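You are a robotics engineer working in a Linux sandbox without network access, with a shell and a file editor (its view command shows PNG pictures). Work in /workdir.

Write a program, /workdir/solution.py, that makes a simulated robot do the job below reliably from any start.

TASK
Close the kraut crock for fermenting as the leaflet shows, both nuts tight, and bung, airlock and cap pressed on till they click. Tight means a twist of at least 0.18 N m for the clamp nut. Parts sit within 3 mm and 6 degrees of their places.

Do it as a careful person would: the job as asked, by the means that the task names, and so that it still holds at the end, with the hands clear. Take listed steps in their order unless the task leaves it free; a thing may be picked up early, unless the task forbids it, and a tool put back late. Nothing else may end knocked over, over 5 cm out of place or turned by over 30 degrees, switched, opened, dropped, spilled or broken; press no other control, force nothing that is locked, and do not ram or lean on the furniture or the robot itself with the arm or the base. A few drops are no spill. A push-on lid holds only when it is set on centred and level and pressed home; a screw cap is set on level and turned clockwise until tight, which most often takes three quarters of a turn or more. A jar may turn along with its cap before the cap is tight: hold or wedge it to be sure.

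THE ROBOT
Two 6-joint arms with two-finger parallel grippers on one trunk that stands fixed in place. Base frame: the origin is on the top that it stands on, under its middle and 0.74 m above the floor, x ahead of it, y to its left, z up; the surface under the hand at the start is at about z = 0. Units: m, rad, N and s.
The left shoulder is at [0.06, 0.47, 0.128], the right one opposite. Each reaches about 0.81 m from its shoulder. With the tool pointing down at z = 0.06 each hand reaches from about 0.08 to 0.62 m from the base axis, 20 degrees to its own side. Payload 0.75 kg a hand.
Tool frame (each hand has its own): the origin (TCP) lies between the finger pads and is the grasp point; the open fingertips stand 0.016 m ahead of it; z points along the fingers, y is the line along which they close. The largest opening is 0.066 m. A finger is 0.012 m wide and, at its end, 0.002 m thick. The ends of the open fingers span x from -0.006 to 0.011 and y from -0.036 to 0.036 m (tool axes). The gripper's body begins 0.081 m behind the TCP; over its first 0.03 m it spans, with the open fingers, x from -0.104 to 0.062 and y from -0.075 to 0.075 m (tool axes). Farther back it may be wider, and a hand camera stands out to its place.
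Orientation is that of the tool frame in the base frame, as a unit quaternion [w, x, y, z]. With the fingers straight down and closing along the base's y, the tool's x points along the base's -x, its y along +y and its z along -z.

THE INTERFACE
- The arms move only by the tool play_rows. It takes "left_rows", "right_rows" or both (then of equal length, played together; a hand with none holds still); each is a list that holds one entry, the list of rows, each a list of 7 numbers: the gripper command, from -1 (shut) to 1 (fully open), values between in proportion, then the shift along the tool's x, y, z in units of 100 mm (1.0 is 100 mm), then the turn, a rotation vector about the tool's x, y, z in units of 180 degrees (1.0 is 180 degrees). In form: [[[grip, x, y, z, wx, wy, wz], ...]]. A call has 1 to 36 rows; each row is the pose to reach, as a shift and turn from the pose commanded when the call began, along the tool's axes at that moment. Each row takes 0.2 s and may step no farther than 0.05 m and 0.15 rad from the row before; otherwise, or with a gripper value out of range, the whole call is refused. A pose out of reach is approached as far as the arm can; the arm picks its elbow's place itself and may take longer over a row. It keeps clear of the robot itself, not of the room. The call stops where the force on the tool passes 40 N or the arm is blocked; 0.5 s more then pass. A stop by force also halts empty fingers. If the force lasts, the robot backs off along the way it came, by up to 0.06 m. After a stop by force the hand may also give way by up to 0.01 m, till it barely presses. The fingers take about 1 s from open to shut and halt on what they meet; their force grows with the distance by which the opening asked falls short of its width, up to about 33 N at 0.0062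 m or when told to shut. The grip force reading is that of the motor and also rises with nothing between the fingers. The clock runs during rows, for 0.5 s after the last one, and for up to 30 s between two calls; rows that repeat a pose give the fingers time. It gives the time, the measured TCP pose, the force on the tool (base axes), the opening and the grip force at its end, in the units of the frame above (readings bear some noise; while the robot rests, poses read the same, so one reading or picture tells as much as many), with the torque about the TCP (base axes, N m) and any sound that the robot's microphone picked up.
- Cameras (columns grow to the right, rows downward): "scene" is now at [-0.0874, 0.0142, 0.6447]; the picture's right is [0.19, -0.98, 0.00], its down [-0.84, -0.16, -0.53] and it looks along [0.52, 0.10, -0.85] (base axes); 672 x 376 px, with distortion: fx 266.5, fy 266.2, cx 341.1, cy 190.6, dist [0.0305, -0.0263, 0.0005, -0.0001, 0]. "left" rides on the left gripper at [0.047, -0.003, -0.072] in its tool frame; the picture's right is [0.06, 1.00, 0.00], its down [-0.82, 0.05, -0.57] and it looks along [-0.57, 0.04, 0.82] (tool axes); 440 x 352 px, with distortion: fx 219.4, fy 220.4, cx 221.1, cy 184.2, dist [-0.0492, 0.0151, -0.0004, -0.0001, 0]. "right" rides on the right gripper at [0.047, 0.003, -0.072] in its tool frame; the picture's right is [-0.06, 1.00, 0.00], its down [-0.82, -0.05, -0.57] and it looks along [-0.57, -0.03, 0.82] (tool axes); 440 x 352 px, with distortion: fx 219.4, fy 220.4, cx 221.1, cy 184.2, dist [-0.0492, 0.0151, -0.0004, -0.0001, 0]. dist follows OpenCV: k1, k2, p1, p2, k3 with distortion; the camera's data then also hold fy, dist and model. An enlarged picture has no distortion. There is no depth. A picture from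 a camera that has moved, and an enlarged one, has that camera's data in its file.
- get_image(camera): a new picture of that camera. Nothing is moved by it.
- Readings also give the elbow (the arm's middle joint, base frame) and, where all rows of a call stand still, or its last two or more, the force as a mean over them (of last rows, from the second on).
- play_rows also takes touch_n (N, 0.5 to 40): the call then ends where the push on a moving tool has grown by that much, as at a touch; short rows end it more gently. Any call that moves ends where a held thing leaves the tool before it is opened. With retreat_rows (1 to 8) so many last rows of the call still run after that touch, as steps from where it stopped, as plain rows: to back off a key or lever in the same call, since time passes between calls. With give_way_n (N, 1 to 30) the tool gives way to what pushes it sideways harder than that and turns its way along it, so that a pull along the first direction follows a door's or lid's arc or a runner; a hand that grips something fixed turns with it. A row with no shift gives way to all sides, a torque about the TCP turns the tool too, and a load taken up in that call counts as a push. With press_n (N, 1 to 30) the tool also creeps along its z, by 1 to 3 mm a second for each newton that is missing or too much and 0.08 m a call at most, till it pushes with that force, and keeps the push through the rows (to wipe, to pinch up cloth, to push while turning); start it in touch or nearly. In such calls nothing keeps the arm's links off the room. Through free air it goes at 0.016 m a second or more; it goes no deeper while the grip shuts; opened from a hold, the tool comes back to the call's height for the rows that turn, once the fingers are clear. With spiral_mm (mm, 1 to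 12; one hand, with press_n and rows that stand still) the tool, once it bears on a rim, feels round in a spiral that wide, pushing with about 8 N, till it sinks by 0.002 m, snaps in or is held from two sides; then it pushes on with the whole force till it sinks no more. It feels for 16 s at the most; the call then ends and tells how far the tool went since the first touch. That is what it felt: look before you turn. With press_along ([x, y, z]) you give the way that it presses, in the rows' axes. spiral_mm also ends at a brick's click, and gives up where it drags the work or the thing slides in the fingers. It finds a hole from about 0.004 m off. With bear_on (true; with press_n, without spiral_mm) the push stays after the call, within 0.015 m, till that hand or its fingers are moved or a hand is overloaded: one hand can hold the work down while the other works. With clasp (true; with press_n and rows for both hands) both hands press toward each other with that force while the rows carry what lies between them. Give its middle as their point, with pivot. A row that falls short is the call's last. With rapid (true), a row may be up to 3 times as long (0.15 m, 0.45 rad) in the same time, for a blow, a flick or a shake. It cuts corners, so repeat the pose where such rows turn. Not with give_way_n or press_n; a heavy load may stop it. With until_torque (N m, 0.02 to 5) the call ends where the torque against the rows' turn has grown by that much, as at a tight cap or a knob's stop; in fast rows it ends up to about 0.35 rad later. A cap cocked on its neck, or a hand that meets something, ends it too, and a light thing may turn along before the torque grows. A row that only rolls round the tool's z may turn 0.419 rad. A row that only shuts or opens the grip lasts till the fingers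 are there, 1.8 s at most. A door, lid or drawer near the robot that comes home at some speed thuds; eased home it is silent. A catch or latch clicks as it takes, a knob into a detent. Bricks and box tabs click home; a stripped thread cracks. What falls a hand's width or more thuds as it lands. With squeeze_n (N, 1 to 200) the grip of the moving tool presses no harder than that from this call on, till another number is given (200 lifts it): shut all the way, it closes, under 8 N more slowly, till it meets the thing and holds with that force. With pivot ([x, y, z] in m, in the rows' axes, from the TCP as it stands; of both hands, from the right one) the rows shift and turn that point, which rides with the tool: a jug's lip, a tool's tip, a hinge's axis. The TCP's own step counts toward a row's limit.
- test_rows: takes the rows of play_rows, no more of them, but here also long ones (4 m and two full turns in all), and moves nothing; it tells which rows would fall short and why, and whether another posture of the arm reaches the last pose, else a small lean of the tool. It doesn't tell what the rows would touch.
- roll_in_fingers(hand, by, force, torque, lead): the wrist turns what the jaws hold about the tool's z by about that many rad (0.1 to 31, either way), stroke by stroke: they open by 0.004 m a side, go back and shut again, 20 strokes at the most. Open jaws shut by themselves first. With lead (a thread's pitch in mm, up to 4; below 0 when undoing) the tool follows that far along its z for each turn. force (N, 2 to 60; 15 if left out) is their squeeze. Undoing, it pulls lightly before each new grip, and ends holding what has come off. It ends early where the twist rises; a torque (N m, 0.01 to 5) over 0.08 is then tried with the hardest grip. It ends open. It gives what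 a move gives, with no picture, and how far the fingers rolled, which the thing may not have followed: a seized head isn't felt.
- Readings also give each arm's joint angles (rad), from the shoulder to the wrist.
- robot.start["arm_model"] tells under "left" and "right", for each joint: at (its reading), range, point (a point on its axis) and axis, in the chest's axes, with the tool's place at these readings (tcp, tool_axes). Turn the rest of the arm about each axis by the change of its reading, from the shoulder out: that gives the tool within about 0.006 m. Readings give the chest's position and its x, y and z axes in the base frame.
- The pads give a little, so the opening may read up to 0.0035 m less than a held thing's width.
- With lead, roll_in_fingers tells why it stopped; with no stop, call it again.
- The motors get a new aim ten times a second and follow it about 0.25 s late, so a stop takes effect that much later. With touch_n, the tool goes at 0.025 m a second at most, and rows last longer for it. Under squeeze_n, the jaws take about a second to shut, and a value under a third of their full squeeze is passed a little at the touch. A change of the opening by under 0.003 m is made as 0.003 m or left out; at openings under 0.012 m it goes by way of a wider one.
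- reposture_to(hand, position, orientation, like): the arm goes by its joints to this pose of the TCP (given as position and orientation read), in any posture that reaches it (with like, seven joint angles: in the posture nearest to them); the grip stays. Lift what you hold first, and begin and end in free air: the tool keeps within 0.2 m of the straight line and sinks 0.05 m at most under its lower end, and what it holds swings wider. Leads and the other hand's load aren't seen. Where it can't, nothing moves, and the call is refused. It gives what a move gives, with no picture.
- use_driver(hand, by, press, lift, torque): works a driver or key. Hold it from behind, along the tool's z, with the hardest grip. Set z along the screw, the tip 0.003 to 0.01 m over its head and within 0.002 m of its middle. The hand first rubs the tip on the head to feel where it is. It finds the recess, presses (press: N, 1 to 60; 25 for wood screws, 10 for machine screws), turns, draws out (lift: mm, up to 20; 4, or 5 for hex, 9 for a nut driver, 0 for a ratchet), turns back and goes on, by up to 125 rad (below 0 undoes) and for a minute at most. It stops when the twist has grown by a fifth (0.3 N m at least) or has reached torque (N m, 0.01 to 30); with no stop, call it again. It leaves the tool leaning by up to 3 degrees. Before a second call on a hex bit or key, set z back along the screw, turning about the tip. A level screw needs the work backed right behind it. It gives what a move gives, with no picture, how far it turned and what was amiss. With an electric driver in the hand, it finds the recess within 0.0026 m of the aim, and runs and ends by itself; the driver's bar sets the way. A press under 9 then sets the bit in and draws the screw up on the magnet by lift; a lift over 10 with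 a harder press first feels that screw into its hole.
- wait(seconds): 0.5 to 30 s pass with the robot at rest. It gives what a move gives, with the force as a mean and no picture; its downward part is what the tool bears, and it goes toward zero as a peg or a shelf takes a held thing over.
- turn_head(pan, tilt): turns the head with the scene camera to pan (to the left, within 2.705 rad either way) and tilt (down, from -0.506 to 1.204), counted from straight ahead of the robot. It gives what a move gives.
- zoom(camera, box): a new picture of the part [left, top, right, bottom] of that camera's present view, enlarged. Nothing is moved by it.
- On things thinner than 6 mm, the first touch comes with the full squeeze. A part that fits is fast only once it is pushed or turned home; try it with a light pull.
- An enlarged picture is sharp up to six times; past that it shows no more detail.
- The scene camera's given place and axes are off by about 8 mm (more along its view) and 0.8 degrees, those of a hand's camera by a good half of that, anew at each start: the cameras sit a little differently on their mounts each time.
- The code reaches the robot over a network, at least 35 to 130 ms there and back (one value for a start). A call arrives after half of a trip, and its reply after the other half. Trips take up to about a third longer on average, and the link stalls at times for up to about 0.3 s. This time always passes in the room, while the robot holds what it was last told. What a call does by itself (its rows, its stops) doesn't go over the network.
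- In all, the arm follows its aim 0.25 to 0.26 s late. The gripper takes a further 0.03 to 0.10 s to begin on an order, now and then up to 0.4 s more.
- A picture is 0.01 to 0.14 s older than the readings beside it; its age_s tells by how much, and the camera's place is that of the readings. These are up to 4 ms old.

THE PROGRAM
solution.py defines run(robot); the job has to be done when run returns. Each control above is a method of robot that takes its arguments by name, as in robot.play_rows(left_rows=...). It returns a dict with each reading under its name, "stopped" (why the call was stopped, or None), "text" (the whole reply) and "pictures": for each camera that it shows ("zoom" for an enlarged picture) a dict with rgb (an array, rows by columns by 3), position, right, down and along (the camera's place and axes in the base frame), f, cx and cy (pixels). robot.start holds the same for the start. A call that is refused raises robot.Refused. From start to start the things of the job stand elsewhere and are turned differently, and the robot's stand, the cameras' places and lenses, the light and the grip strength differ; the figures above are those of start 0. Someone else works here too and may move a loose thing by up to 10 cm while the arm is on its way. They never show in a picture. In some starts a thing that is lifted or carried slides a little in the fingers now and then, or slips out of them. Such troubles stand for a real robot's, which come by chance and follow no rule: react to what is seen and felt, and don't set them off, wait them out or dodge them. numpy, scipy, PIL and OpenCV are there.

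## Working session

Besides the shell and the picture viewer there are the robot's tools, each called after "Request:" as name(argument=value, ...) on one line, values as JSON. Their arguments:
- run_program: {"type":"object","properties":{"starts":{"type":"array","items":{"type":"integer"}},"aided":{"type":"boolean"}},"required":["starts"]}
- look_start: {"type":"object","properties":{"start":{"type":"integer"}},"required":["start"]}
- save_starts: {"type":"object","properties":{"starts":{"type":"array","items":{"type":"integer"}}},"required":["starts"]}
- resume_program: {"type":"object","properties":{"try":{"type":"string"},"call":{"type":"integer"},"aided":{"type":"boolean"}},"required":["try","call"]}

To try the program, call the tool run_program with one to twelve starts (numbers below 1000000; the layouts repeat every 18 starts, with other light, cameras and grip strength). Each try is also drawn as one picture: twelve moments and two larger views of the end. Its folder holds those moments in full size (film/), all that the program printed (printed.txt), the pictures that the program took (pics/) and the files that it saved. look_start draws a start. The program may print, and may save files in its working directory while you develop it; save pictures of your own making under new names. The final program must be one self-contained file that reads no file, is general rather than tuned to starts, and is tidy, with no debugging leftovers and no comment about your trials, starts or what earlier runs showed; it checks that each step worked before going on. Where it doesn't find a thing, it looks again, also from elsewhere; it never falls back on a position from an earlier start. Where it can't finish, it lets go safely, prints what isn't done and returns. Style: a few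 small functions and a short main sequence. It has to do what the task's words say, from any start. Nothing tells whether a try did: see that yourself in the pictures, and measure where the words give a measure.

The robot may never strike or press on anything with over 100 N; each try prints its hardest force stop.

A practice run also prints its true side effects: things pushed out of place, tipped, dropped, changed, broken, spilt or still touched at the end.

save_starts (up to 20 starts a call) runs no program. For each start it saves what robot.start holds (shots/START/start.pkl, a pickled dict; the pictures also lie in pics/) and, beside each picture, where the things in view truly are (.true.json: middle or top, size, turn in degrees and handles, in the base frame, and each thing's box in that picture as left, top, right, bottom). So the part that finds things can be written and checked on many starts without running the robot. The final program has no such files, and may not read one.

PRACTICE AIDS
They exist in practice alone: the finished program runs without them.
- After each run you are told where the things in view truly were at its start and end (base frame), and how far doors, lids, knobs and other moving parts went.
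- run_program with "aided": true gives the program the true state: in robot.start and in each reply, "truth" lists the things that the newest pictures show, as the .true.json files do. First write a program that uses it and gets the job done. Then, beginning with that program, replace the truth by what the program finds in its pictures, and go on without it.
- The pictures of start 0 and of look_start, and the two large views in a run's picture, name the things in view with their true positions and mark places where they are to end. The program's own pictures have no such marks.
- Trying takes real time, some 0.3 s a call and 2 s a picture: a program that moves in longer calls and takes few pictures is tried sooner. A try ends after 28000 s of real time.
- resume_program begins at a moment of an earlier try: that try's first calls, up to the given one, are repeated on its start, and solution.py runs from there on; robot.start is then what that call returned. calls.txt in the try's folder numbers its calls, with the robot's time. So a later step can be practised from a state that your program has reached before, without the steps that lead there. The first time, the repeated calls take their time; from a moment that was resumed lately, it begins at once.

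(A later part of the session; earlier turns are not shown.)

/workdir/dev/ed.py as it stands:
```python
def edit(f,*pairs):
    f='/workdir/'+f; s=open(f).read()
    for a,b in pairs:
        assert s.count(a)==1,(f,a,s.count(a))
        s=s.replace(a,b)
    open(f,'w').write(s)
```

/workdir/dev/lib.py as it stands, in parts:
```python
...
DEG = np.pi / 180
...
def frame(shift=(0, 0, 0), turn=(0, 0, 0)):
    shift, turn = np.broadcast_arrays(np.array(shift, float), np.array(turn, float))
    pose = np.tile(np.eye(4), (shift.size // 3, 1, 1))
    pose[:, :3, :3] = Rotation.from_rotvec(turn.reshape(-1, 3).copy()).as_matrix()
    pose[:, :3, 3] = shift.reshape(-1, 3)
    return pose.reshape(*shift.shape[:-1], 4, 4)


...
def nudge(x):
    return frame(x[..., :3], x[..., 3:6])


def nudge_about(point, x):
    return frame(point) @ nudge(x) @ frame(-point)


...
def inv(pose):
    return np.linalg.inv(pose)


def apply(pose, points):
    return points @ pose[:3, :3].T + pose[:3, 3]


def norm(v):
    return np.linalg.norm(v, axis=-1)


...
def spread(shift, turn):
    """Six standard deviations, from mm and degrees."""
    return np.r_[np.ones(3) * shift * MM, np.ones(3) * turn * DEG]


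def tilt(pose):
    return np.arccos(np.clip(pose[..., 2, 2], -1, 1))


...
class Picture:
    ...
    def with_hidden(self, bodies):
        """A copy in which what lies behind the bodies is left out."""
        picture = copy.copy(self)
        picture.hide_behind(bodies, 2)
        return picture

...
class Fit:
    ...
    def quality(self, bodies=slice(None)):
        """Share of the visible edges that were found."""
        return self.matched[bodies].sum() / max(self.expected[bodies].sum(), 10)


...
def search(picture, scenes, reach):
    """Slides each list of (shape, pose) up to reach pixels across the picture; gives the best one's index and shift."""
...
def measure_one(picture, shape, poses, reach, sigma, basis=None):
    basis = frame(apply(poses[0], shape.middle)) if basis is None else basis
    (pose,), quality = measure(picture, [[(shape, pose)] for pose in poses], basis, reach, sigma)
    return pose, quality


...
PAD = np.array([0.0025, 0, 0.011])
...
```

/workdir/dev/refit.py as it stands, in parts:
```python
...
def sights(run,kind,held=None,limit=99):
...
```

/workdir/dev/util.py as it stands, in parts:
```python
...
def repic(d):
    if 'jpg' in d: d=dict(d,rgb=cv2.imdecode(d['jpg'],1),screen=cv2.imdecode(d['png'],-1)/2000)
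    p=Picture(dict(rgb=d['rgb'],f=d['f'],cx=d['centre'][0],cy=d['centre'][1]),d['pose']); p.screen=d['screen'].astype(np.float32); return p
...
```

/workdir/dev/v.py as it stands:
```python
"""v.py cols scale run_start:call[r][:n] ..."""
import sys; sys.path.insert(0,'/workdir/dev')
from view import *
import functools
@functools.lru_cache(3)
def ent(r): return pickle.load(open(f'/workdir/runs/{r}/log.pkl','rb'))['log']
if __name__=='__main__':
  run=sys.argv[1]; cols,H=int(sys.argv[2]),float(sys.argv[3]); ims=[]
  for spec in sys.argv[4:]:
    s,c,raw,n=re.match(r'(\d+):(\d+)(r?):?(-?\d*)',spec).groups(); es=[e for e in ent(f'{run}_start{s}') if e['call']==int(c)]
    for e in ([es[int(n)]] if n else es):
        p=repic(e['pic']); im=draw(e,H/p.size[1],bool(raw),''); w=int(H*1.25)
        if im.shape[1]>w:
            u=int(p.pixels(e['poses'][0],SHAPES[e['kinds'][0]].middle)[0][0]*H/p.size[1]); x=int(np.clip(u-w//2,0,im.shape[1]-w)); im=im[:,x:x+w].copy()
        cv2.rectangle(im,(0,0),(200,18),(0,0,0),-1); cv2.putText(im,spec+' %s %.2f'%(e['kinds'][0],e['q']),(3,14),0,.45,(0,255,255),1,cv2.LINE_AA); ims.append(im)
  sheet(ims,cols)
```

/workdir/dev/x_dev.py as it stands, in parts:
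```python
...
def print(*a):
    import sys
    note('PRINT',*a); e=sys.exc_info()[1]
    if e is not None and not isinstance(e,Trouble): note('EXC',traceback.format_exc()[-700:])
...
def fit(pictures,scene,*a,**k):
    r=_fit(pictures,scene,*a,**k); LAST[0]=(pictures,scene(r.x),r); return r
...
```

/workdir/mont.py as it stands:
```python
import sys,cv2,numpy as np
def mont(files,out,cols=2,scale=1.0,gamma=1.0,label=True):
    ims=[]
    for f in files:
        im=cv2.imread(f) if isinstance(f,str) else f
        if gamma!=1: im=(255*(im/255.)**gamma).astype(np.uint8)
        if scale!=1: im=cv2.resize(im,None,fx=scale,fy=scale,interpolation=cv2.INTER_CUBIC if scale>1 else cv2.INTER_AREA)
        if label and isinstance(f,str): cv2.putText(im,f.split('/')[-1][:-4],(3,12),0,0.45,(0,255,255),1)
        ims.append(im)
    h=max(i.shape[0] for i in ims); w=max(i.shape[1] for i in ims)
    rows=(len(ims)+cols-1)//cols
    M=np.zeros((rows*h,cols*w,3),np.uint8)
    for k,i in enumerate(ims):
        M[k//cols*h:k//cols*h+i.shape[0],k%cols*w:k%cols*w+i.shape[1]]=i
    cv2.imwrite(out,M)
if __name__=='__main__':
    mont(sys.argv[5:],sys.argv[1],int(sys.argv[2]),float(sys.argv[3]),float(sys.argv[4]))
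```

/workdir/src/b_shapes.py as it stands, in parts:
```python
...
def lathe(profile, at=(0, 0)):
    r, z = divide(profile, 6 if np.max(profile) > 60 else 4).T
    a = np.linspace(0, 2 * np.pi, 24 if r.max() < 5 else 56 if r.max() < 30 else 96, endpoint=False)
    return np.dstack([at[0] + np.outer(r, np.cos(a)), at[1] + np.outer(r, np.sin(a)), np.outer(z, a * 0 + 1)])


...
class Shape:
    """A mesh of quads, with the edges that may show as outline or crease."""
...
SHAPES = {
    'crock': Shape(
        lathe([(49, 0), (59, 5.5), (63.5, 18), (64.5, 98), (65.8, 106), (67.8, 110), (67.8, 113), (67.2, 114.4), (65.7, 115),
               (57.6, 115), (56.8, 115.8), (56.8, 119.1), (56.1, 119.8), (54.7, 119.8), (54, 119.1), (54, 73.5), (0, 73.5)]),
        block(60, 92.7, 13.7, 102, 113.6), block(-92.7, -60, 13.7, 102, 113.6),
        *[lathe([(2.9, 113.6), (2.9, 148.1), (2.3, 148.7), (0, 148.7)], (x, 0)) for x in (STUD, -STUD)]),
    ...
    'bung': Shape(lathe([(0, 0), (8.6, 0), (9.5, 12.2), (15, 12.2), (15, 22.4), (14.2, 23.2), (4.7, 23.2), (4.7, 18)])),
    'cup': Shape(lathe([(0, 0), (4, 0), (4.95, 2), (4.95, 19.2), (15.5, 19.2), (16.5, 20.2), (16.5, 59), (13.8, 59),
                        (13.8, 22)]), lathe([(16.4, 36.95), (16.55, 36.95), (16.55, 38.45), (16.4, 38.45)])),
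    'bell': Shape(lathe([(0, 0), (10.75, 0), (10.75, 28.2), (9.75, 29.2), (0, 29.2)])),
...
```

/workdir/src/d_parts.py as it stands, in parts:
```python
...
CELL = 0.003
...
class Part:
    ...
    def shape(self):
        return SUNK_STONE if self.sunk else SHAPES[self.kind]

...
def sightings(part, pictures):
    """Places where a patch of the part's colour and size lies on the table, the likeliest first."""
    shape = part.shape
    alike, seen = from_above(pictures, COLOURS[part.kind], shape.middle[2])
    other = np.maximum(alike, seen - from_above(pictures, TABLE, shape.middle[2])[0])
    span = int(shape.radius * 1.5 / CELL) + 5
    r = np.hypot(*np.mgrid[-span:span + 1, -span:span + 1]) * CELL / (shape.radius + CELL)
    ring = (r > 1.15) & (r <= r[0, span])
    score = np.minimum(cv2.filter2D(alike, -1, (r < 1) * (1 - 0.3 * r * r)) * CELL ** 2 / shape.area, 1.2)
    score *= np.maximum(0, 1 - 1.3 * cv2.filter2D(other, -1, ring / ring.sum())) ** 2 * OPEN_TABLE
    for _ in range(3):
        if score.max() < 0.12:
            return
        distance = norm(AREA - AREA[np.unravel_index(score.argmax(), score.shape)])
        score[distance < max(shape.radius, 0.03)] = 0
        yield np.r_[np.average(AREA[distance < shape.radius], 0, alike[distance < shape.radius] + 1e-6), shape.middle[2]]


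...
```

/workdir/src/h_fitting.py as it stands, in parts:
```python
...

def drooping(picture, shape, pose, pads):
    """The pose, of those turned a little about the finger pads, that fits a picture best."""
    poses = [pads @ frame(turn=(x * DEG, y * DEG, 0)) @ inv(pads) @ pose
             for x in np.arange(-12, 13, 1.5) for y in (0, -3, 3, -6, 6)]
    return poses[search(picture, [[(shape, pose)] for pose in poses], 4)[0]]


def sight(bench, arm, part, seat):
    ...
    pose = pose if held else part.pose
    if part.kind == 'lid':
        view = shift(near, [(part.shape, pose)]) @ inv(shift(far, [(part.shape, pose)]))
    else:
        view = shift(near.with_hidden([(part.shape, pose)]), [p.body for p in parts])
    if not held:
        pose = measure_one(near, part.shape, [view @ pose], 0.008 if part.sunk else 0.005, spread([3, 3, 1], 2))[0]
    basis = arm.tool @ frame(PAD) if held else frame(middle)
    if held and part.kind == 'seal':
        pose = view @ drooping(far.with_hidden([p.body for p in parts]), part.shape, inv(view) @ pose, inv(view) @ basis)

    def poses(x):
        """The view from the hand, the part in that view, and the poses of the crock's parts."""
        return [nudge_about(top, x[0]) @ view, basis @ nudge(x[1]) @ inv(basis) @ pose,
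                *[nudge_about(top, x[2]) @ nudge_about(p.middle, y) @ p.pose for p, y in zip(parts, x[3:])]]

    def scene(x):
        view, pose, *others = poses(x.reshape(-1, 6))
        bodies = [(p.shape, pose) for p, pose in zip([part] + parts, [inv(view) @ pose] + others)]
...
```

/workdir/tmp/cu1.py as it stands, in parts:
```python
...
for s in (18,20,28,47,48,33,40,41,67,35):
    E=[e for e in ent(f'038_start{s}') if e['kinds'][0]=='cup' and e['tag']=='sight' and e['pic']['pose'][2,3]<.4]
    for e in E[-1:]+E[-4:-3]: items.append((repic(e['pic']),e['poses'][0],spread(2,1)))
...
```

View /workdir/tmp/a.png

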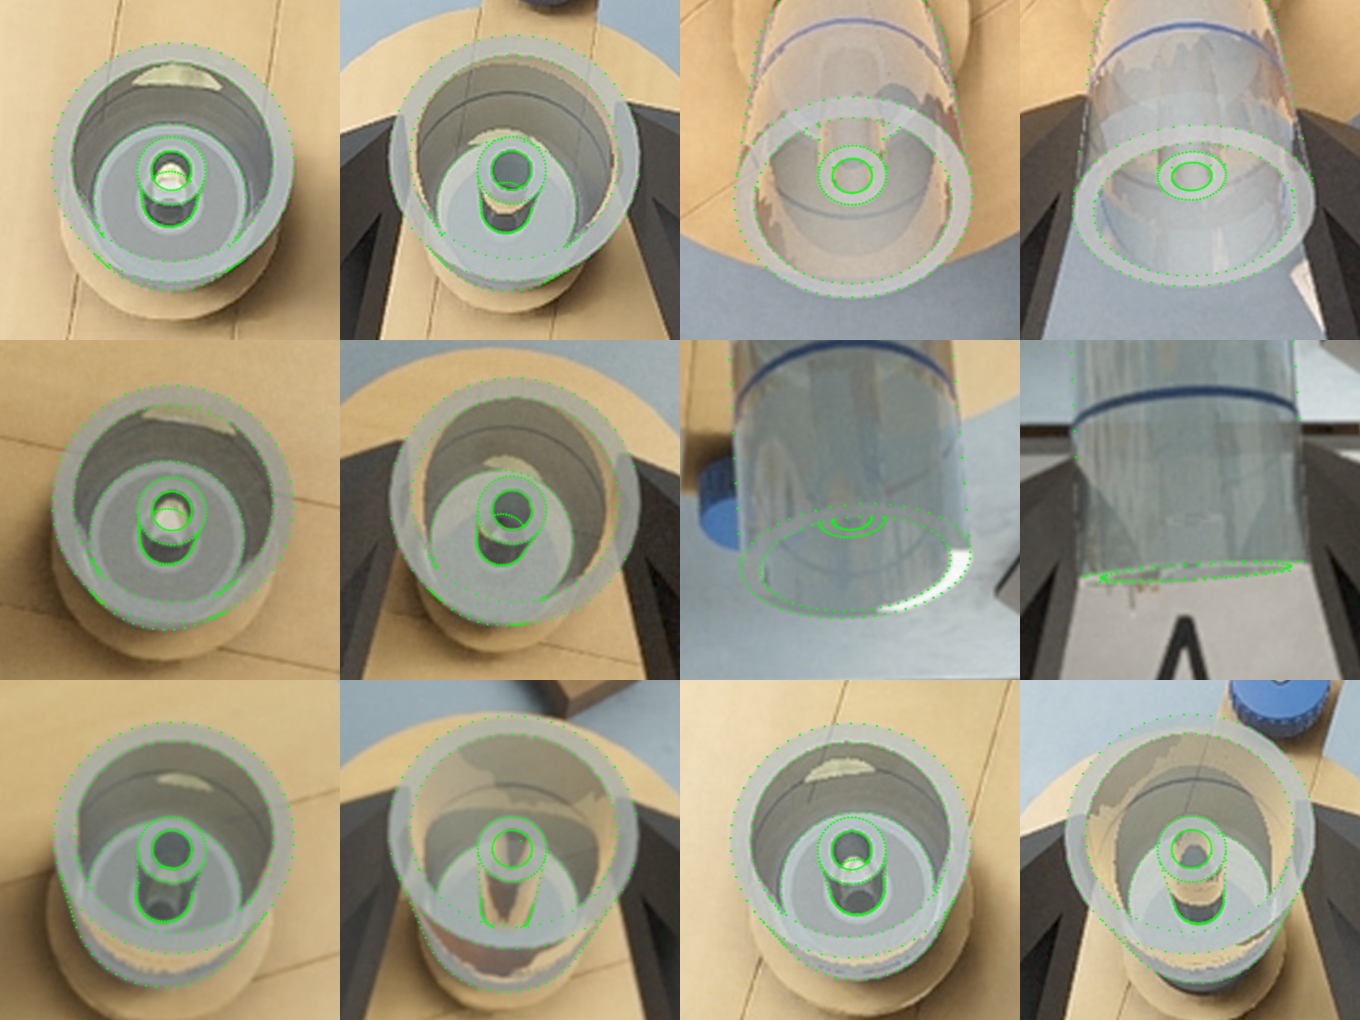

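```bash
cd /workdir && python3 - <<'E'
import sys; sys.path.insert(0,'dev')
from ed import edit
edit('src/b_shapes.py',
("""(16.5, 59), (13.8, 59),
                        (13.8, 22)]), lathe(""","""(16.5, 59), (13.7, 59),
                        (13.7, 21), (4.95, 21), (4.95, 51), (2.9, 51), (2.9, 47)]),
                 lathe("""))
edit('src/d_parts.py',
("""    score = np.minimum(cv2.filter2D(alike, -1, (r < 1) * (1 - 0.3 * r * r)) * CELL ** 2 / shape.area, 1.2)
""","""    area = shape.area / (3 if part.kind == 'cup' else 1)
    score = np.minimum(cv2.filter2D(alike, -1, (r < 1) * (1 - 0.3 * r * r)) * CELL ** 2 / area, 1.2)
"""))
edit('src/h_fitting.py',
('''def drooping(picture, shape, pose, pads):
    """The pose, of those turned a little about the finger pads, that fits a picture best."""
    poses = [pads @ frame(turn=(x * DEG, y * DEG, 0)) @ inv(pads) @ pose
             for x in np.arange(-12, 13, 1.5) for y in (0, -3, 3, -6, 6)]
    return poses[search(picture, [[(shape, pose)] for pose in poses], 4)[0]]
''','''def swayed(picture, part, pose, pads):
    """The pose, of those turned a little about the finger pads, that fits a picture best.

    The seal droops from the pads; the cup swings between them.
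    """
    turns = itertools.product(np.arange(-12, 13, 1.5), (0, -3, 3, -6, 6))
    poses = [pads @ frame(turn=np.multiply((a, b, 0) if part.kind == 'seal' else (b / 2, a, 0), DEG)) @ inv(pads) @ pose
             for a, b in turns]
    return poses[search(picture, [[(part.shape, pose)] for pose in poses], 4)[0]]
'''),
("""    if held and part.kind == 'seal':
        pose = view @ drooping(far.with_hidden([p.body for p in parts]), part.shape, inv(view) @ pose, inv(view) @ basis)
""","""    if held and part.kind in ('seal', 'cup'):
        pose = view @ swayed(far.with_hidden([p.body for p in parts]), part, inv(view) @ pose, inv(view) @ basis)
"""))
E
python3 build.py dev/x_dev.py dev/x_t.py
cat > tmp/cu2.py <<'E'
import sys; sys.path.insert(0,'dev')
from refit import *
old=Shape(lathe([(0, 0), (4, 0), (4.95, 2), (4.95, 19.2), (15.5, 19.2), (16.5, 20.2), (16.5, 59), (13.8, 59),(13.8, 22)]), lathe([(16.4, 36.95), (16.55, 36.95), (16.55, 38.45), (16.4, 38.45)]))
print(old.area,SHAPES['cup'].area)
def run(s,shape,sway):
    near,far=[repic(s[k]['pic']) for k in('near','far')]; P=s['far']['poses']; view=s['near']['poses'][1]@inv(P[1]); top=apply(P[1],np.array([0,0,.13]))
    others=[(SHAPES[k],p) for k,p in zip(s['far']['kinds'][1:],P[1:])]
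    pads=inv(view)@s['tool']@frame(PAD); pose=P[0]
    pose=inv(view)@measure_one(near,shape,[view@pose],.005,spread([3,.5,3],.3*np.array([1.5,4,3])),view@pads)[0]
    if sway:
        class Pt: kind='cup'
        Pt.shape=shape; pose=swayed(far.with_hidden(others),Pt,pose,pads)
    def scene(x):
        x=x.reshape(-1,6); bodies=[(shape,pads@nudge(x[1])@inv(pads)@pose)]+others; V=nudge_about(top,x[0])@view
        return [[(a,V@p) for a,p in bodies],bodies]
    r=fit([near,far],scene,np.r_[spread([2,2,.7],[.4,.4,1]),spread([2,.5,1],[2,3,3])],(5,3,2,2)); T=scene(r.x)[1][0][1]
    return norm((apply(T,shape.middle)-s['true'])[:2])*1e3,abs(tilt(T)/DEG-s['tilt']),r.quality([0]),r.quality([len(P)])
S=list(sights('038','cup',held=True,limit=5))[int(sys.argv[1])::2]
for s in S: print(s['id'],s['tilt'],*['| %.1f %.1f %.2f %.2f'%run(s,*a) for a in ((old,0),(SHAPES['cup'],0),(SHAPES['cup'],1))],flush=True)
E
for n in 0 1; do OMP_NUM_THREADS=1 python3 tmp/cu2.py $n > tmp/o_$n.txt 2>&1 & done; wait; sort tmp/o_0.txt tmp/o_1.txt
```

```text
0.00027196954996826217 0.0008426345703506458
0.00027196954996826217 0.0008426345703506458
18:1271 2 | 0.1 0.1 0.81 0.72 | 0.1 0.2 0.85 0.65 | 0.1 0.2 0.85 0.65
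18:1274 0 | 0.6 0.6 0.82 0.75 | 0.5 0.5 0.85 0.69 | 0.6 0.5 0.86 0.70
18:1279 1 | 0.0 0.2 0.79 0.78 | 0.0 0.4 0.82 0.74 | 0.0 0.3 0.82 0.73
18:1288 1 | 0.5 0.6 0.79 0.66 | 0.5 0.5 0.84 0.61 | 0.5 0.4 0.85 0.54
20:1610 4 | 3.1 1.8 0.84 0.46 | 3.1 1.5 0.66 0.41 | 0.6 0.0 0.86 0.65
20:1614 7 | 2.8 6.2 0.87 0.48 | 2.7 6.3 0.66 0.44 | 0.4 0.2 0.86 0.61
20:1628 9 | 4.6 8.0 0.79 0.33 | 4.5 7.9 0.53 0.25 | 0.8 0.5 0.73 0.55
20:1631 9 | 4.1 8.1 0.80 0.41 | 4.2 8.2 0.57 0.36 | 1.0 1.5 0.67 0.49
20:1635 9 | 3.7 8.7 0.80 0.40 | 3.7 8.6 0.59 0.36 | 0.1 0.1 0.83 0.59
28:1747 1 | 0.7 0.2 0.84 0.66 | 0.8 0.1 0.85 0.56 | 0.7 0.1 0.86 0.61
28:1750 1 | 0.9 0.1 0.84 0.65 | 0.9 0.3 0.85 0.59 | 0.8 0.3 0.85 0.61
28:1759 1 | 0.7 0.2 0.88 0.64 | 0.6 0.3 0.86 0.54 | 0.6 0.2 0.85 0.53
33:1653 0 | 1.0 0.4 0.72 0.73 | 1.0 0.4 0.77 0.67 | 1.0 0.4 0.78 0.66
33:1656 0 | 0.7 0.3 0.74 0.72 | 0.7 0.3 0.79 0.68 | 0.7 0.3 0.79 0.65
33:1665 0 | 0.6 0.5 0.76 0.68 | 0.7 0.6 0.81 0.62 | 0.6 0.6 0.81 0.64
35:1287 0 | 0.7 0.2 0.84 0.78 | 0.7 0.3 0.83 0.74 | 0.7 0.3 0.83 0.75
35:1290 0 | 0.2 0.4 0.83 0.77 | 0.3 0.4 0.84 0.74 | 0.3 0.4 0.84 0.74
35:1297 1 | 0.5 0.4 0.85 0.75 | 0.5 0.4 0.87 0.73 | 0.5 0.4 0.87 0.73
35:1307 1 | 0.2 0.7 0.83 0.70 | 0.1 0.1 0.84 0.66 | 0.1 0.1 0.84 0.66
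40:1938 0 | 0.3 0.1 0.86 0.71 | 0.1 0.4 0.88 0.68 | 0.2 0.4 0.88 0.67
40:1940 0 | 0.2 0.2 0.88 0.71 | 0.3 0.4 0.88 0.66 | 0.3 0.4 0.87 0.68
40:1951 1 | 0.4 0.1 0.86 0.69 | 0.6 0.2 0.87 0.66 | 0.6 0.2 0.87 0.64
41:3185 38 | 2.9 9.3 0.57 0.40 | 2.9 9.3 0.50 0.39 | 0.7 0.4 0.58 0.42
41:3274 3 | 1.0 1.0 0.89 0.54 | 0.7 0.3 0.89 0.49 | 0.7 0.3 0.89 0.49
41:3277 2 | 2.0 1.2 0.90 0.52 | 0.9 0.2 0.89 0.60 | 0.9 0.2 0.89 0.60
41:3284 3 | 1.6 2.1 0.91 0.52 | 0.7 0.6 0.89 0.57 | 0.7 0.5 0.89 0.56
41:3294 2 | 1.9 1.0 0.92 0.44 | 1.2 0.6 0.87 0.47 | 1.2 0.7 0.87 0.46
47:1584 0 | 0.4 0.7 0.75 0.66 | 0.4 0.7 0.72 0.64 | 0.4 0.7 0.72 0.64
47:1587 0 | 0.8 0.6 0.76 0.74 | 0.8 0.6 0.71 0.71 | 0.8 0.6 0.69 0.69
47:1596 2 | 0.2 0.5 0.78 0.72 | 0.2 0.5 0.73 0.66 | 0.1 0.5 0.71 0.67
48:1480 3 | 0.6 0.8 0.79 0.67 | 0.7 0.8 0.83 0.57 | 0.7 0.8 0.85 0.57
48:1483 0 | 0.6 0.6 0.73 0.64 | 0.7 0.6 0.79 0.55 | 0.6 0.3 0.81 0.56
48:1490 1 | 0.7 0.1 0.76 0.59 | 0.7 0.0 0.79 0.49 | 0.7 0.0 0.80 0.50
67:1543 1 | 0.7 0.1 0.89 0.76 | 0.8 0.4 0.89 0.70 | 0.8 0.3 0.88 0.71
67:1545 1 | 0.8 0.2 0.89 0.70 | 0.9 0.4 0.87 0.67 | 0.9 0.4 0.87 0.67
67:1553 1 | 0.2 0.2 0.92 0.80 | 0.3 0.1 0.88 0.67 | 0.3 0.1 0.87 0.66
```

```bash
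cd /workdir && cat > tmp/cu3.py <<'E'
import sys; sys.path.insert(0,'dev')
from util import *
from v import ent
old=Shape(lathe([(0, 0), (4, 0), (4.95, 2), (4.95, 19.2), (15.5, 19.2), (16.5, 20.2), (16.5, 59), (13.8, 59),(13.8, 22)]), lathe([(16.4, 36.95), (16.55, 36.95), (16.55, 38.45), (16.4, 38.45)]))
for s in (18,20,28,47,48,33,39,40,41,27,67,35):
    E=[e for e in ent(f'038_start{s}') if e['kinds'][0]=='cup' and e['tag']=='m' and e['poses'][0][2,3]<.03 and 1<tilt(e['poses'][0])<2.1]
    best={}
    for e in E: best[e['call']]=max(best.get(e['call'],e),e,key=lambda e:e['q'])
    o=[]
    for e in list(best.values())[:4]:
        p=repic(e['pic']); o.append('%s %.2f>%.2f'%('H' if p.pose[2,3]>.5 else 'h',*[measure_one(p,sh,[e['poses'][0]],.003,spread([5,5,2],[.3,.3,5]))[1] for sh in (old,SHAPES['cup'])]))
    print(s,*o,sep='  ')
E
python3 tmp/cu3.py
```

```text
18  H 0.64>0.64  h 0.80>0.77  h 0.81>0.73
20  H 0.59>0.53  H 0.58>0.54  H 0.59>0.55  H 0.57>0.52
28  H 0.65>0.61  H 0.66>0.61  H 0.64>0.59  H 0.64>0.61
47  H 0.77>0.77  h 0.63>0.59
48  H 0.67>0.62  H 0.68>0.63  H 0.68>0.64  H 0.69>0.64
33  H 0.69>0.64  h 0.74>0.68
39  H 0.45>0.45  H 0.46>0.46  H 0.63>0.58  H 0.63>0.59
40  H 0.71>0.69  H 0.73>0.69  H 0.69>0.67  H 0.71>0.68
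41  H 0.51>0.50  H 0.54>0.51  h 0.59>0.56  h 0.80>0.75
27  H 0.52>0.52
67  H 0.62>0.62  H 0.43>0.41  H 0.63>0.63  H 0.42>0.40
35  H 0.77>0.77  h 0.65>0.57
```

```bash
cd /workdir && wc -l src/*.py && grep -n least_quality src/*.py
```

```text
   82 src/a_geometry.py
  124 src/b_shapes.py
  207 src/c_vision.py
  299 src/d_parts.py
  263 src/e_arm.py
  233 src/f_plan.py
  164 src/g_handling.py
  230 src/h_fitting.py
  106 src/i_nuts.py
  127 src/z_main.py
 1835 total
src/d_parts.py:40:    def least_quality(self):
src/d_parts.py:208:        if quality > part.least_quality and ((uv > 0) & (uv < picture.size)).all(1).mean() > 0.7:
src/g_handling.py:52:    if quality < (part.least_quality if on_table else 0.4):
```

```bash
cd /workdir && cat src/a_geometry.py src/b_shapes.py src/c_vision.py
```

```text
"""Closes a kraut crock: grid, stones, seal, lid, nuts, bung, airlock cup, bell and cap.

Parts are found by colour and measured by fitting their outlines to the pictures. Each arm is
calibrated against them, and each part is lined up with its seat by sight before it goes down.
Poses are 4 x 4 matrices in the base frame; shapes are given in mm.
"""
import contextlib
import copy
import functools
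import itertools
import re
from dataclasses import dataclass

import cv2
import numpy as np
from scipy.optimize import least_squares
from scipy.spatial.transform import Rotation

MM = 0.001
DEG = np.pi / 180


class Trouble(Exception):
    """A step did not work out."""


# ---------------------------------------------------------------- poses

def frame(shift=(0, 0, 0), turn=(0, 0, 0)):
    shift, turn = np.broadcast_arrays(np.array(shift, float), np.array(turn, float))
    pose = np.tile(np.eye(4), (shift.size // 3, 1, 1))
    pose[:, :3, :3] = Rotation.from_rotvec(turn.reshape(-1, 3).copy()).as_matrix()
    pose[:, :3, 3] = shift.reshape(-1, 3)
    return pose.reshape(*shift.shape[:-1], 4, 4)


def spin(axis, angle):
    return frame(turn=np.multiply.outer(angle, np.eye(3)['xyz'.index(axis)]))


def up(height):
    return frame(np.multiply.outer(height, (0, 0, 1)))


def nudge(x):
    return frame(x[..., :3], x[..., 3:6])


def nudge_about(point, x):
    return frame(point) @ nudge(x) @ frame(-point)


def twist(pose):
    turn = Rotation.from_matrix(pose[..., :3, :3].reshape(-1, 3, 3)).as_rotvec()
    return np.concatenate([pose[..., :3, 3], turn.reshape(*pose.shape[:-2], 3)], -1)


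def inv(pose):
    return np.linalg.inv(pose)


def apply(pose, points):
    return points @ pose[:3, :3].T + pose[:3, 3]


def norm(v):
    return np.linalg.norm(v, axis=-1)


def unit(v):
    return v / np.maximum(norm(v), 1e-12)[..., None]


def spread(shift, turn):
    """Six standard deviations, from mm and degrees."""
    return np.r_[np.ones(3) * shift * MM, np.ones(3) * turn * DEG]


def tilt(pose):
    return np.arccos(np.clip(pose[..., 2, 2], -1, 1))


# ---------------------------------------------------------------- shapes

def divide(points, step, scale=1):
    points = np.array(points, float)
    runs = [np.linspace(a, b, max(1, int(norm((b - a) * scale) / step + 0.99)), endpoint=False)
            for a, b in zip(points, points[1:])]
    return np.vstack(runs + [points[-1:]])


def lathe(profile, at=(0, 0)):
    r, z = divide(profile, 6 if np.max(profile) > 60 else 4).T
    a = np.linspace(0, 2 * np.pi, 24 if r.max() < 5 else 56 if r.max() < 30 else 96, endpoint=False)
    return np.dstack([at[0] + np.outer(r, np.cos(a)), at[1] + np.outer(r, np.sin(a)), np.outer(z, a * 0 + 1)])


def loft(*outlines, step=5):
    """A solid through outlines of (x, y, z) corners, from the lowest up."""
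    corners = np.hstack(outlines)
    rings = np.hsplit(divide([*corners, corners[0]], step * len(outlines) ** 0.5)[:-1], len(outlines))
    levels = [rings[0] * 0 + rings[0].mean(0), *rings, rings[-1] * 0 + rings[-1].mean(0)]
    runs = [np.linspace(a, b, int(norm(b - a).mean() / step) + 1, endpoint=False) for a, b in zip(levels, levels[1:])]
    return np.vstack(runs + [levels[-1:]])


def at_height(outline, z):
    return [(x, y, z) for x, y in outline]


def oblong(x0, x1, y0, y1, z):
    return np.array([(x0, y0, z), (x1, y0, z), (x1, y1, z), (x0, y1, z)], float)


def block(x0, x1, y, z0, z1, step=5):
    return loft(oblong(x0, x1, -y, y, z0), oblong(x0, x1, -y, y, z1), step=step)


def arc(radius, chord, corners=40):
    a = np.linspace(np.arcsin(chord / radius), np.pi - np.arcsin(chord / radius), corners)
    return radius * np.c_[np.cos(a), np.sin(a)]


def bore(radius, z, x):
    return lathe([(radius + 0.4, z + 0.01), (radius, z), (radius, z - 4)], (x, 0))


class Shape:
    """A mesh of quads, with the edges that may show as outline or crease."""

    def __init__(self, *skins, creases=True):
        faces, edges = [], []
        for skin in skins:
            v = skin * MM
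            w = np.roll(v, -1, 1)
            quads = np.stack([v[:-1], w[:-1], w[1:], v[1:]], 2)
            n = unit(np.cross(quads[:, :, 2] - quads[:, :, 0], quads[:, :, 3] - quads[:, :, 1]))
            faces.append(np.concatenate([quads, n[:, :, None]], 2).reshape(-1, 5, 3))
            edges.append(np.stack([v[1:-1], w[1:-1], n[:-1], n[1:]], 2).reshape(-1, 4, 3))
            edges.append(np.stack([v[:-1], v[1:], np.roll(n, 1, 1), n], 2).reshape(-1, 4, 3))
        faces, edges = np.vstack(faces), np.vstack(edges)
        edges = edges[(edges[:, 2] * edges[:, 3]).sum(1) < 0.99999]
        self.quads, self.normals = faces[:, :4], faces[:, 4]
        self.points, self.along, self.sides = edges[:, :2].mean(1), edges[:, 1] - edges[:, 0], edges[:, 2:]
        self.sharp = ((edges[:, 2] * edges[:, 3]).sum(1) < 0.3) & creases
        corners = faces[:, 0]
        self.cloud = corners[np.unique(np.round(corners / 0.005), axis=0, return_index=True)[1]]
        self.middle = (corners.min(0) + corners.max(0)) / 2
        self.radius = norm(corners - self.middle).max()
        self.area = np.cross(faces[:, 2] - faces[:, 0], faces[:, 3] - faces[:, 1])[:, 2].clip(0).sum() / 2

    def edges_within(self, radius):
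        inner, kept = copy.copy(self), norm(self.points[:, :2]) < radius * MM
        inner.points, inner.along, inner.sides, inner.sharp = (a[kept] for a in (self.points, self.along, self.sides, self.sharp))
        return inner


STUD = 80
SHAPES = {
    'crock': Shape(
        lathe([(49, 0), (59, 5.5), (63.5, 18), (64.5, 98), (65.8, 106), (67.8, 110), (67.8, 113), (67.2, 114.4), (65.7, 115),
               (57.6, 115), (56.8, 115.8), (56.8, 119.1), (56.1, 119.8), (54.7, 119.8), (54, 119.1), (54, 73.5), (0, 73.5)]),
        block(60, 92.7, 13.7, 102, 113.6), block(-92.7, -60, 13.7, 102, 113.6),
        *[lathe([(2.9, 113.6), (2.9, 148.1), (2.3, 148.7), (0, 148.7)], (x, 0)) for x in (STUD, -STUD)]),
    'holder': Shape(block(-60, 60, 25, 0, 23.3), bore(10.6, 23.3, -30), bore(5.6, 23.3, 30)),
    'leaflet': Shape(loft(*[[(x, -98, 4), (x, 53, 4), (x, 53, 265)] for x in (-210, 210)], step=10)),
    'grid': Shape(lathe([(0, 0), (51, 0), (51, 3.8), (7, 3.8), (7, 36), (6.4, 37.4), (5, 38), (0, 38)])),
    'stone': Shape(loft(*[at_height(arc(50 - bevel, 9.15 + bevel, 15), z) for bevel, z in ((0.9, 0), (0, 0.9), (0, 14.25), (0.75, 15))]),
                   lathe([(7.75, 15), (7.75, 27.9), (7, 29.7), (5.15, 30.5), (0, 30.5)], (0, 28.15))),
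    'seal': Shape(lathe([(57.8, 4), (57.8, 0.7), (58.5, 0), (65.9, 0), (66.6, 0.7), (66.6, 7.2), (65.9, 7.9), (58.5, 7.9),
                         (57.8, 7.2), (57.8, 4)])),
    'lid': Shape(loft(*[at_height([(94, 17), *arc(69, 17), (-94, 17), (-94, -17), *-arc(69, 17), (94, -17)], z) for z in (0, 11.4)]),
                 lathe([(21.8, 11.4), (21.8, 25), (10, 25), (10, 11.4)]), bore(3.7, 11.4, STUD), bore(3.7, 11.4, -STUD)),
    'nut': Shape(lathe([(3.1, 5), (3.1, 0), (7, 0), (7, 4), (13.4, 4), (14, 4.6), (14, 14.4), (13.4, 15), (3.1, 15), (3.1, 10)])),
    'bung': Shape(lathe([(0, 0), (8.6, 0), (9.5, 12.2), (15, 12.2), (15, 22.4), (14.2, 23.2), (4.7, 23.2), (4.7, 18)])),
    'cup': Shape(lathe([(0, 0), (4, 0), (4.95, 2), (4.95, 19.2), (15.5, 19.2), (16.5, 20.2), (16.5, 59), (13.7, 59),
                        (13.7, 21), (4.95, 21), (4.95, 51), (2.9, 51), (2.9, 47)]),
                 lathe([(16.4, 36.95), (16.55, 36.95), (16.55, 38.45), (16.4, 38.45)])),
    'bell': Shape(lathe([(0, 0), (10.75, 0), (10.75, 28.2), (9.75, 29.2), (0, 29.2)])),
    'cap': Shape(lathe([(0, 0), (19.85, 0), (19.85, 10.3), (18.85, 11.3), (0, 11.3)])),
}

# Deep in the crock, a stone's round edge can't be told from the foot of the wall.
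SUNK_STONE = SHAPES['stone'].edges_within(46)
DRUM = Shape(lathe([(0, -150), (71, -150), (71, -8), (0, -8)]))
ARM_BASE = Shape(lathe([(0, 0), (125, 0), (125, 14), (75, 14), (75, 100), (50, 160), (0, 160)]))
POST = Shape(lathe([(0, 0), (45, 0), (45, 10), (0, 10)]), loft(oblong(-25, 25, -25, 25, 0), oblong(-90, -45, -22, 22, 480), step=9))
HAND = Shape(block(-30, 30, 75, -110, -70, 16), block(36, 62, 16, -110, -63, 12), block(-115, -30, 28, -135, -82, 16),
             block(-40, 40, 40, -240, -110, 22))


def finger(back):
    """The finger on the +y side, from its tip to `back` along the tool's z."""
    tip = np.array([(-1.75, 0, 16), (8.16, 0, 16), (8.16, 1.6, 16), (-1.75, 1.6, 16)])
    knuckle = np.array([(-11, 1.6, -20), (14, 1.6, -20), (15.5, 17, -20), (-6, 12, -20)])
    skin = loft(tip + (knuckle - tip) * (16 - back) / 36, tip, step=2 if back > -30 else 8)
    return [Shape(s, creases=False) for s in (skin, skin[:, ::-1] * (1, -1, 1))]


FINGER_TIPS, FINGERS = finger(-20), finger(-60)


def fingers(shapes, tool, opening):
    return [(shape, tool @ frame((0, side * opening / 2, 0))) for shape, side in zip(shapes, (1, -1))]


# ---------------------------------------------------------------- fitting shapes to pictures

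def camera_pose(shot):
    axes = Rotation.from_matrix(np.array([shot['right'], shot['down'], shot['along']]).T)
    return frame(shot['position'], axes.as_rotvec())


class Picture:
    def __init__(self, shot, pose):
        self.pose, self.rgb = pose, shot['rgb']
        self.f, self.centre = shot['f'], np.array([shot['cx'], shot['cy']])
        self.size = np.array(self.rgb.shape[1::-1])
        lab = cv2.cvtColor(self.rgb.astype(np.float32) / 255, cv2.COLOR_RGB2Lab)
        self.lab = cv2.GaussianBlur(lab, (0, 0), 0.6) * np.float32([1, 1.5, 1.5])
        self.screen, self.tints = np.full(self.rgb.shape[:2], 9, np.float32), None

    def pixels(self, pose, points):
        seen = apply(inv(self.pose) @ pose, points)
        return self.centre + self.f * seen[..., :2] / np.maximum(seen[..., 2:], 0.005), seen[..., 2]

    def on_level(self, pixels, height):
        rays = np.concatenate([(pixels - self.centre) / self.f, np.ones_like(pixels[..., :1])], -1) @ self.pose[:3, :3].T
        return self.pose[:3, 3] + rays * (height - self.pose[2, 3]) / np.minimum(rays[..., 2:], -0.01)

    def depths(self, bodies):
        """Depth map of (shape, pose) pairs."""
        depth, outlines, ranges = np.full_like(self.screen, 9), [np.zeros((0, 4, 2))], [[]]
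        for shape, pose in bodies:
            eye = (inv(pose) @ self.pose)[:3, 3]
            uv, z = self.pixels(pose, shape.quads[(shape.normals * (eye - shape.quads[:, 0])).sum(1) > 0])
            shown = (z.min(1) > 0.005) & (uv.max(1) > 0).all(1) & (uv.min(1) < self.size).all(1)
            outlines.append(uv[shown])
            ranges.append(z[shown].mean(1))
        outlines, ranges = np.rint(np.vstack(outlines) * 8).astype(np.int32), np.concatenate(ranges)
        for i in np.argsort(-ranges):
            cv2.fillConvexPoly(depth, outlines[i], ranges[i], 8, 3)
        return depth

    def hide_behind(self, bodies, margin=4):
        self.screen = np.minimum(self.screen, cv2.erode(self.depths(bodies), np.ones((2 * margin + 1,) * 2)))

    def with_hidden(self, bodies):
        """A copy in which what lies behind the bodies is left out."""
        picture = copy.copy(self)
        picture.hide_behind(bodies, 2)
        return picture

    def visible(self, shape, pose, depth):
        """Indices of the shape's edges that should show."""
        front = (shape.sides * ((inv(pose) @ self.pose)[:3, 3] - shape.points)[:, None]).sum(2) > 0
        uv, z = self.pixels(pose, shape.points)
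        edge = (front[:, 0] != front[:, 1]) | (shape.sharp & front.all(1))
        i = np.flatnonzero(edge & (z > 0.01) & (uv > 4).all(1) & (uv < self.size - 5).all(1))
        u, v = np.rint(uv[i]).astype(int).T
        return i[z[i] < np.minimum(cv2.dilate(depth, np.ones((3, 3))), self.screen)[v, u] + 0.004]

    def edges(self, shape, pose, i):
        """Middles, directions and weights (by length) of edges in the picture."""
        uv = self.pixels(pose, shape.points[i])[0]
        along = (self.pixels(pose, shape.points[i] + shape.along[i] / 10)[0] - uv) * 10
        return uv, unit(along), np.minimum(norm(along) / 5, 2)

    def match(self, shape, pose, i, reach):
        """For each edge: the best step in the picture within reach pixels, its normal, weight and strength."""
        uv, along, length = self.edges(shape, pose, i)
        if not len(i):
            return uv, along, length, length
        across, offsets = along[:, ::-1] * (1, -1), np.arange(-2 * reach - 3, 2 * reach + 4) / 2
        profile = sum(sample(self.lab, (uv + k * along)[:, None] + offsets[:, None] * across[:, None])
                      for k in (-1.5, 0, 1.5)) / 3
        steps = norm(profile[:, 2:] - profile[:, :-2])
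        a, b, c, offsets = steps[:, :-2], steps[:, 1:-1], steps[:, 2:], offsets[2:-2]
        peaks = b * (b > a) * (b >= c)
        best = np.arange(len(i)), np.argmax(peaks * np.exp(-(offsets / reach) ** 2), 1)
        offset = offsets[best[1]] + np.clip((a - c) / np.minimum(a - 2 * b + c, -1e-6), -1, 1)[best] / 4
        return uv + offset[:, None] * across, across, length, peaks[best] ** 2 / (peaks[best] ** 2 + 25)


def sample(image, uv):
    return cv2.remap(image, uv.astype(np.float32), None, cv2.INTER_LINEAR, borderMode=cv2.BORDER_REPLICATE)


@dataclass
class Fit:
    x: np.ndarray
    covariance: np.ndarray
    matched: np.ndarray
    expected: np.ndarray

    def quality(self, bodies=slice(None)):
        """Share of the visible edges that were found."""
        return self.matched[bodies].sum() / max(self.expected[bodies].sum(), 10)


def fit(pictures, scene, sigma, reaches=(8, 5, 3, 2, 2), start=None):
    """Finds the x (prior: 0 +- sigma) for which scene(x), one list of (shape, pose) a picture, fits best."""
    x = np.zeros(len(sigma)) if start is None else start
    for reach in reaches:
        found = []
        for picture, bodies in zip(pictures, scene(x)):
            depth = picture.depths(bodies)
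            for shape, pose in bodies:
                i = picture.visible(shape, pose, depth)
                found.append((picture, i, *picture.match(shape, pose, i, reach)))

        def misfit(y):
            return np.concatenate([((picture.pixels(pose, shape.points[i])[0] - uv) * across).sum(1)
                                   for (shape, pose), (picture, i, uv, across, *_)
                                   in zip(itertools.chain(*scene(y)), found)])

        length, strength = (np.concatenate([f[k] for f in found]) for k in (4, 5))
        before = misfit(x)
        slopes = np.stack([(misfit(x + step / 1000) - before) * 1000 for step in np.diag(sigma)], 1)
        after = before
        for scale in np.maximum(0.35, reach / 3 * 0.75 ** np.arange(8)):
            weight = length * strength / (1 + (after / scale) ** 2) ** 2 / (1 + scale ** 2)
            covariance = inv(slopes.T @ (weight[:, None] * slopes) + np.eye(len(x)))
            step = -covariance @ (slopes.T @ (weight * before) + x / sigma)
            after = before + slopes @ step
        x = x + step * sigma
    body = np.repeat(np.arange(len(found)), [len(f[1]) for f in found])
    matched, expected = (np.bincount(body, length * hit, len(found)) for hit in ((abs(after) < 1) & (strength > 0.2), 1))
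    return Fit(x, covariance * np.outer(sigma, sigma), matched, expected)


def search(picture, scenes, reach):
    """Slides each list of (shape, pose) up to reach pixels across the picture; gives the best one's index and shift."""
    step = max(1.0, reach / 14)
    lab = cv2.GaussianBlur(picture.lab, (0, 0), step * 0.7)
    gx, gy = (cv2.Sobel(lab, -1, *d) * step for d in ((1, 0), (0, 1)))
    steps = np.array([norm(gx * np.sin(a) - gy * np.cos(a)) for a in np.arange(12) * np.pi / 12])
    steps = (steps - np.roll(steps, 6, 0)) / (steps + 30) * (picture.screen > 0.12)
    steps = np.pad(steps, [(0, 0)] + [(int(reach) + 2,) * 2] * 2)
    offsets = np.arange(-reach, reach + 0.1, step)
    shifts, scores = np.stack(np.meshgrid(offsets, offsets), -1).reshape(-1, 1, 2), []
    for bodies in scenes:
        depth = picture.depths(bodies)
        edges = [picture.edges(shape, pose, picture.visible(shape, pose, depth)) for shape, pose in bodies]
        uv, along, length = (np.concatenate(column) for column in zip(*edges))
        some = slice(None, None, len(uv) // 400 + 1)
        u, v = np.rint(uv[some] + shifts + int(reach) + 2).astype(int).transpose(2, 0, 1)
        bins = np.rint(np.arctan2(along[some, 1], along[some, 0]) * 12 / np.pi).astype(int) % 12
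        scores.append(steps[bins, v, u] @ length[some] / (length[some].sum() + 10))
    best, shift = np.unravel_index(np.argmax(scores), np.shape(scores))
    return best, shifts[shift, 0]


def measure(picture, scenes, basis, reach, sigma):
    """Fits the likeliest list of (shape, pose) as one body that lies up to reach metres aside.

    It shifts along and turns about the axes of basis. Gives the new poses and the fit's quality.
    """
    def fitted(bodies, start):
        def scene(x):
            return [[(shape, basis @ nudge(x) @ inv(basis) @ pose) for shape, pose in bodies]]

        result = fit([picture], scene, sigma, (10, 8, 5, 3, 2, 2) if start.any() else (6, 4, 3, 2, 2), start)
        return [pose for _, pose in scene(result.x)[0]], result.quality()

    uv, distance = picture.pixels(basis, np.eye(4, 3, -1) * MM)
    best, shift = search(picture, scenes, reach * picture.f / distance[0])
    slopes = (uv[1:] - uv[0]).T / MM * sigma[:3]
    start = np.r_[sigma[:3] * (shift @ inv(slopes @ slopes.T + np.eye(2)) @ slopes), 0, 0, 0]
    return max(fitted(scenes[0], np.zeros(6)), fitted(scenes[best], start), key=lambda found: found[1])


def measure_one(picture, shape, poses, reach, sigma, basis=None):
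    basis = frame(apply(poses[0], shape.middle)) if basis is None else basis
    (pose,), quality = measure(picture, [[(shape, pose)] for pose in poses], basis, reach, sigma)
    return pose, quality


class Camera:
    """Subclasses give lens (a whole picture), viewpoint and shoot(box)."""

    def whole(self):
        return self.shoot([0, 0, *self.lens.size.tolist()])

    def close_up(self, point, radius):
        x, y, z = apply(inv(self.viewpoint), point)
        z, size = max(z, 0.01), self.lens.size
        height = np.clip(2.4 * self.lens.f * max(radius, 0.04) / z + 8, size[1] / 6, size[1])
        half = size * height / size[1] / 2
        centre = np.clip(self.lens.centre + self.lens.f * np.array([x, y]) / z, half, size - half)
        return self.shoot(np.r_[centre - half, centre + half].round(1).tolist())


class Head(Camera):
    def __init__(self, robot):
        self.robot, self.correction = robot, np.eye(4)
        robot.turn_head(pan=0.0, tilt=1.0)
        shot = robot.get_image(camera='scene')['pictures']['scene']
        self.lens = Picture(shot, camera_pose(shot))

    @property
    def viewpoint(self):
        return self.correction @ self.lens.pose

    def shoot(self, box):
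        shot = self.robot.zoom(camera='scene', box=box)['pictures']['zoom']
        return Picture(shot, self.correction @ camera_pose(shot))

    def overview(self):
        return [self.shoot((np.tile(self.lens.size, 2) * (x, y, x + 0.54, y + 0.54)).round().tolist())
                for x in (0.0, 0.46) for y in (0.08, 0.46)]
```

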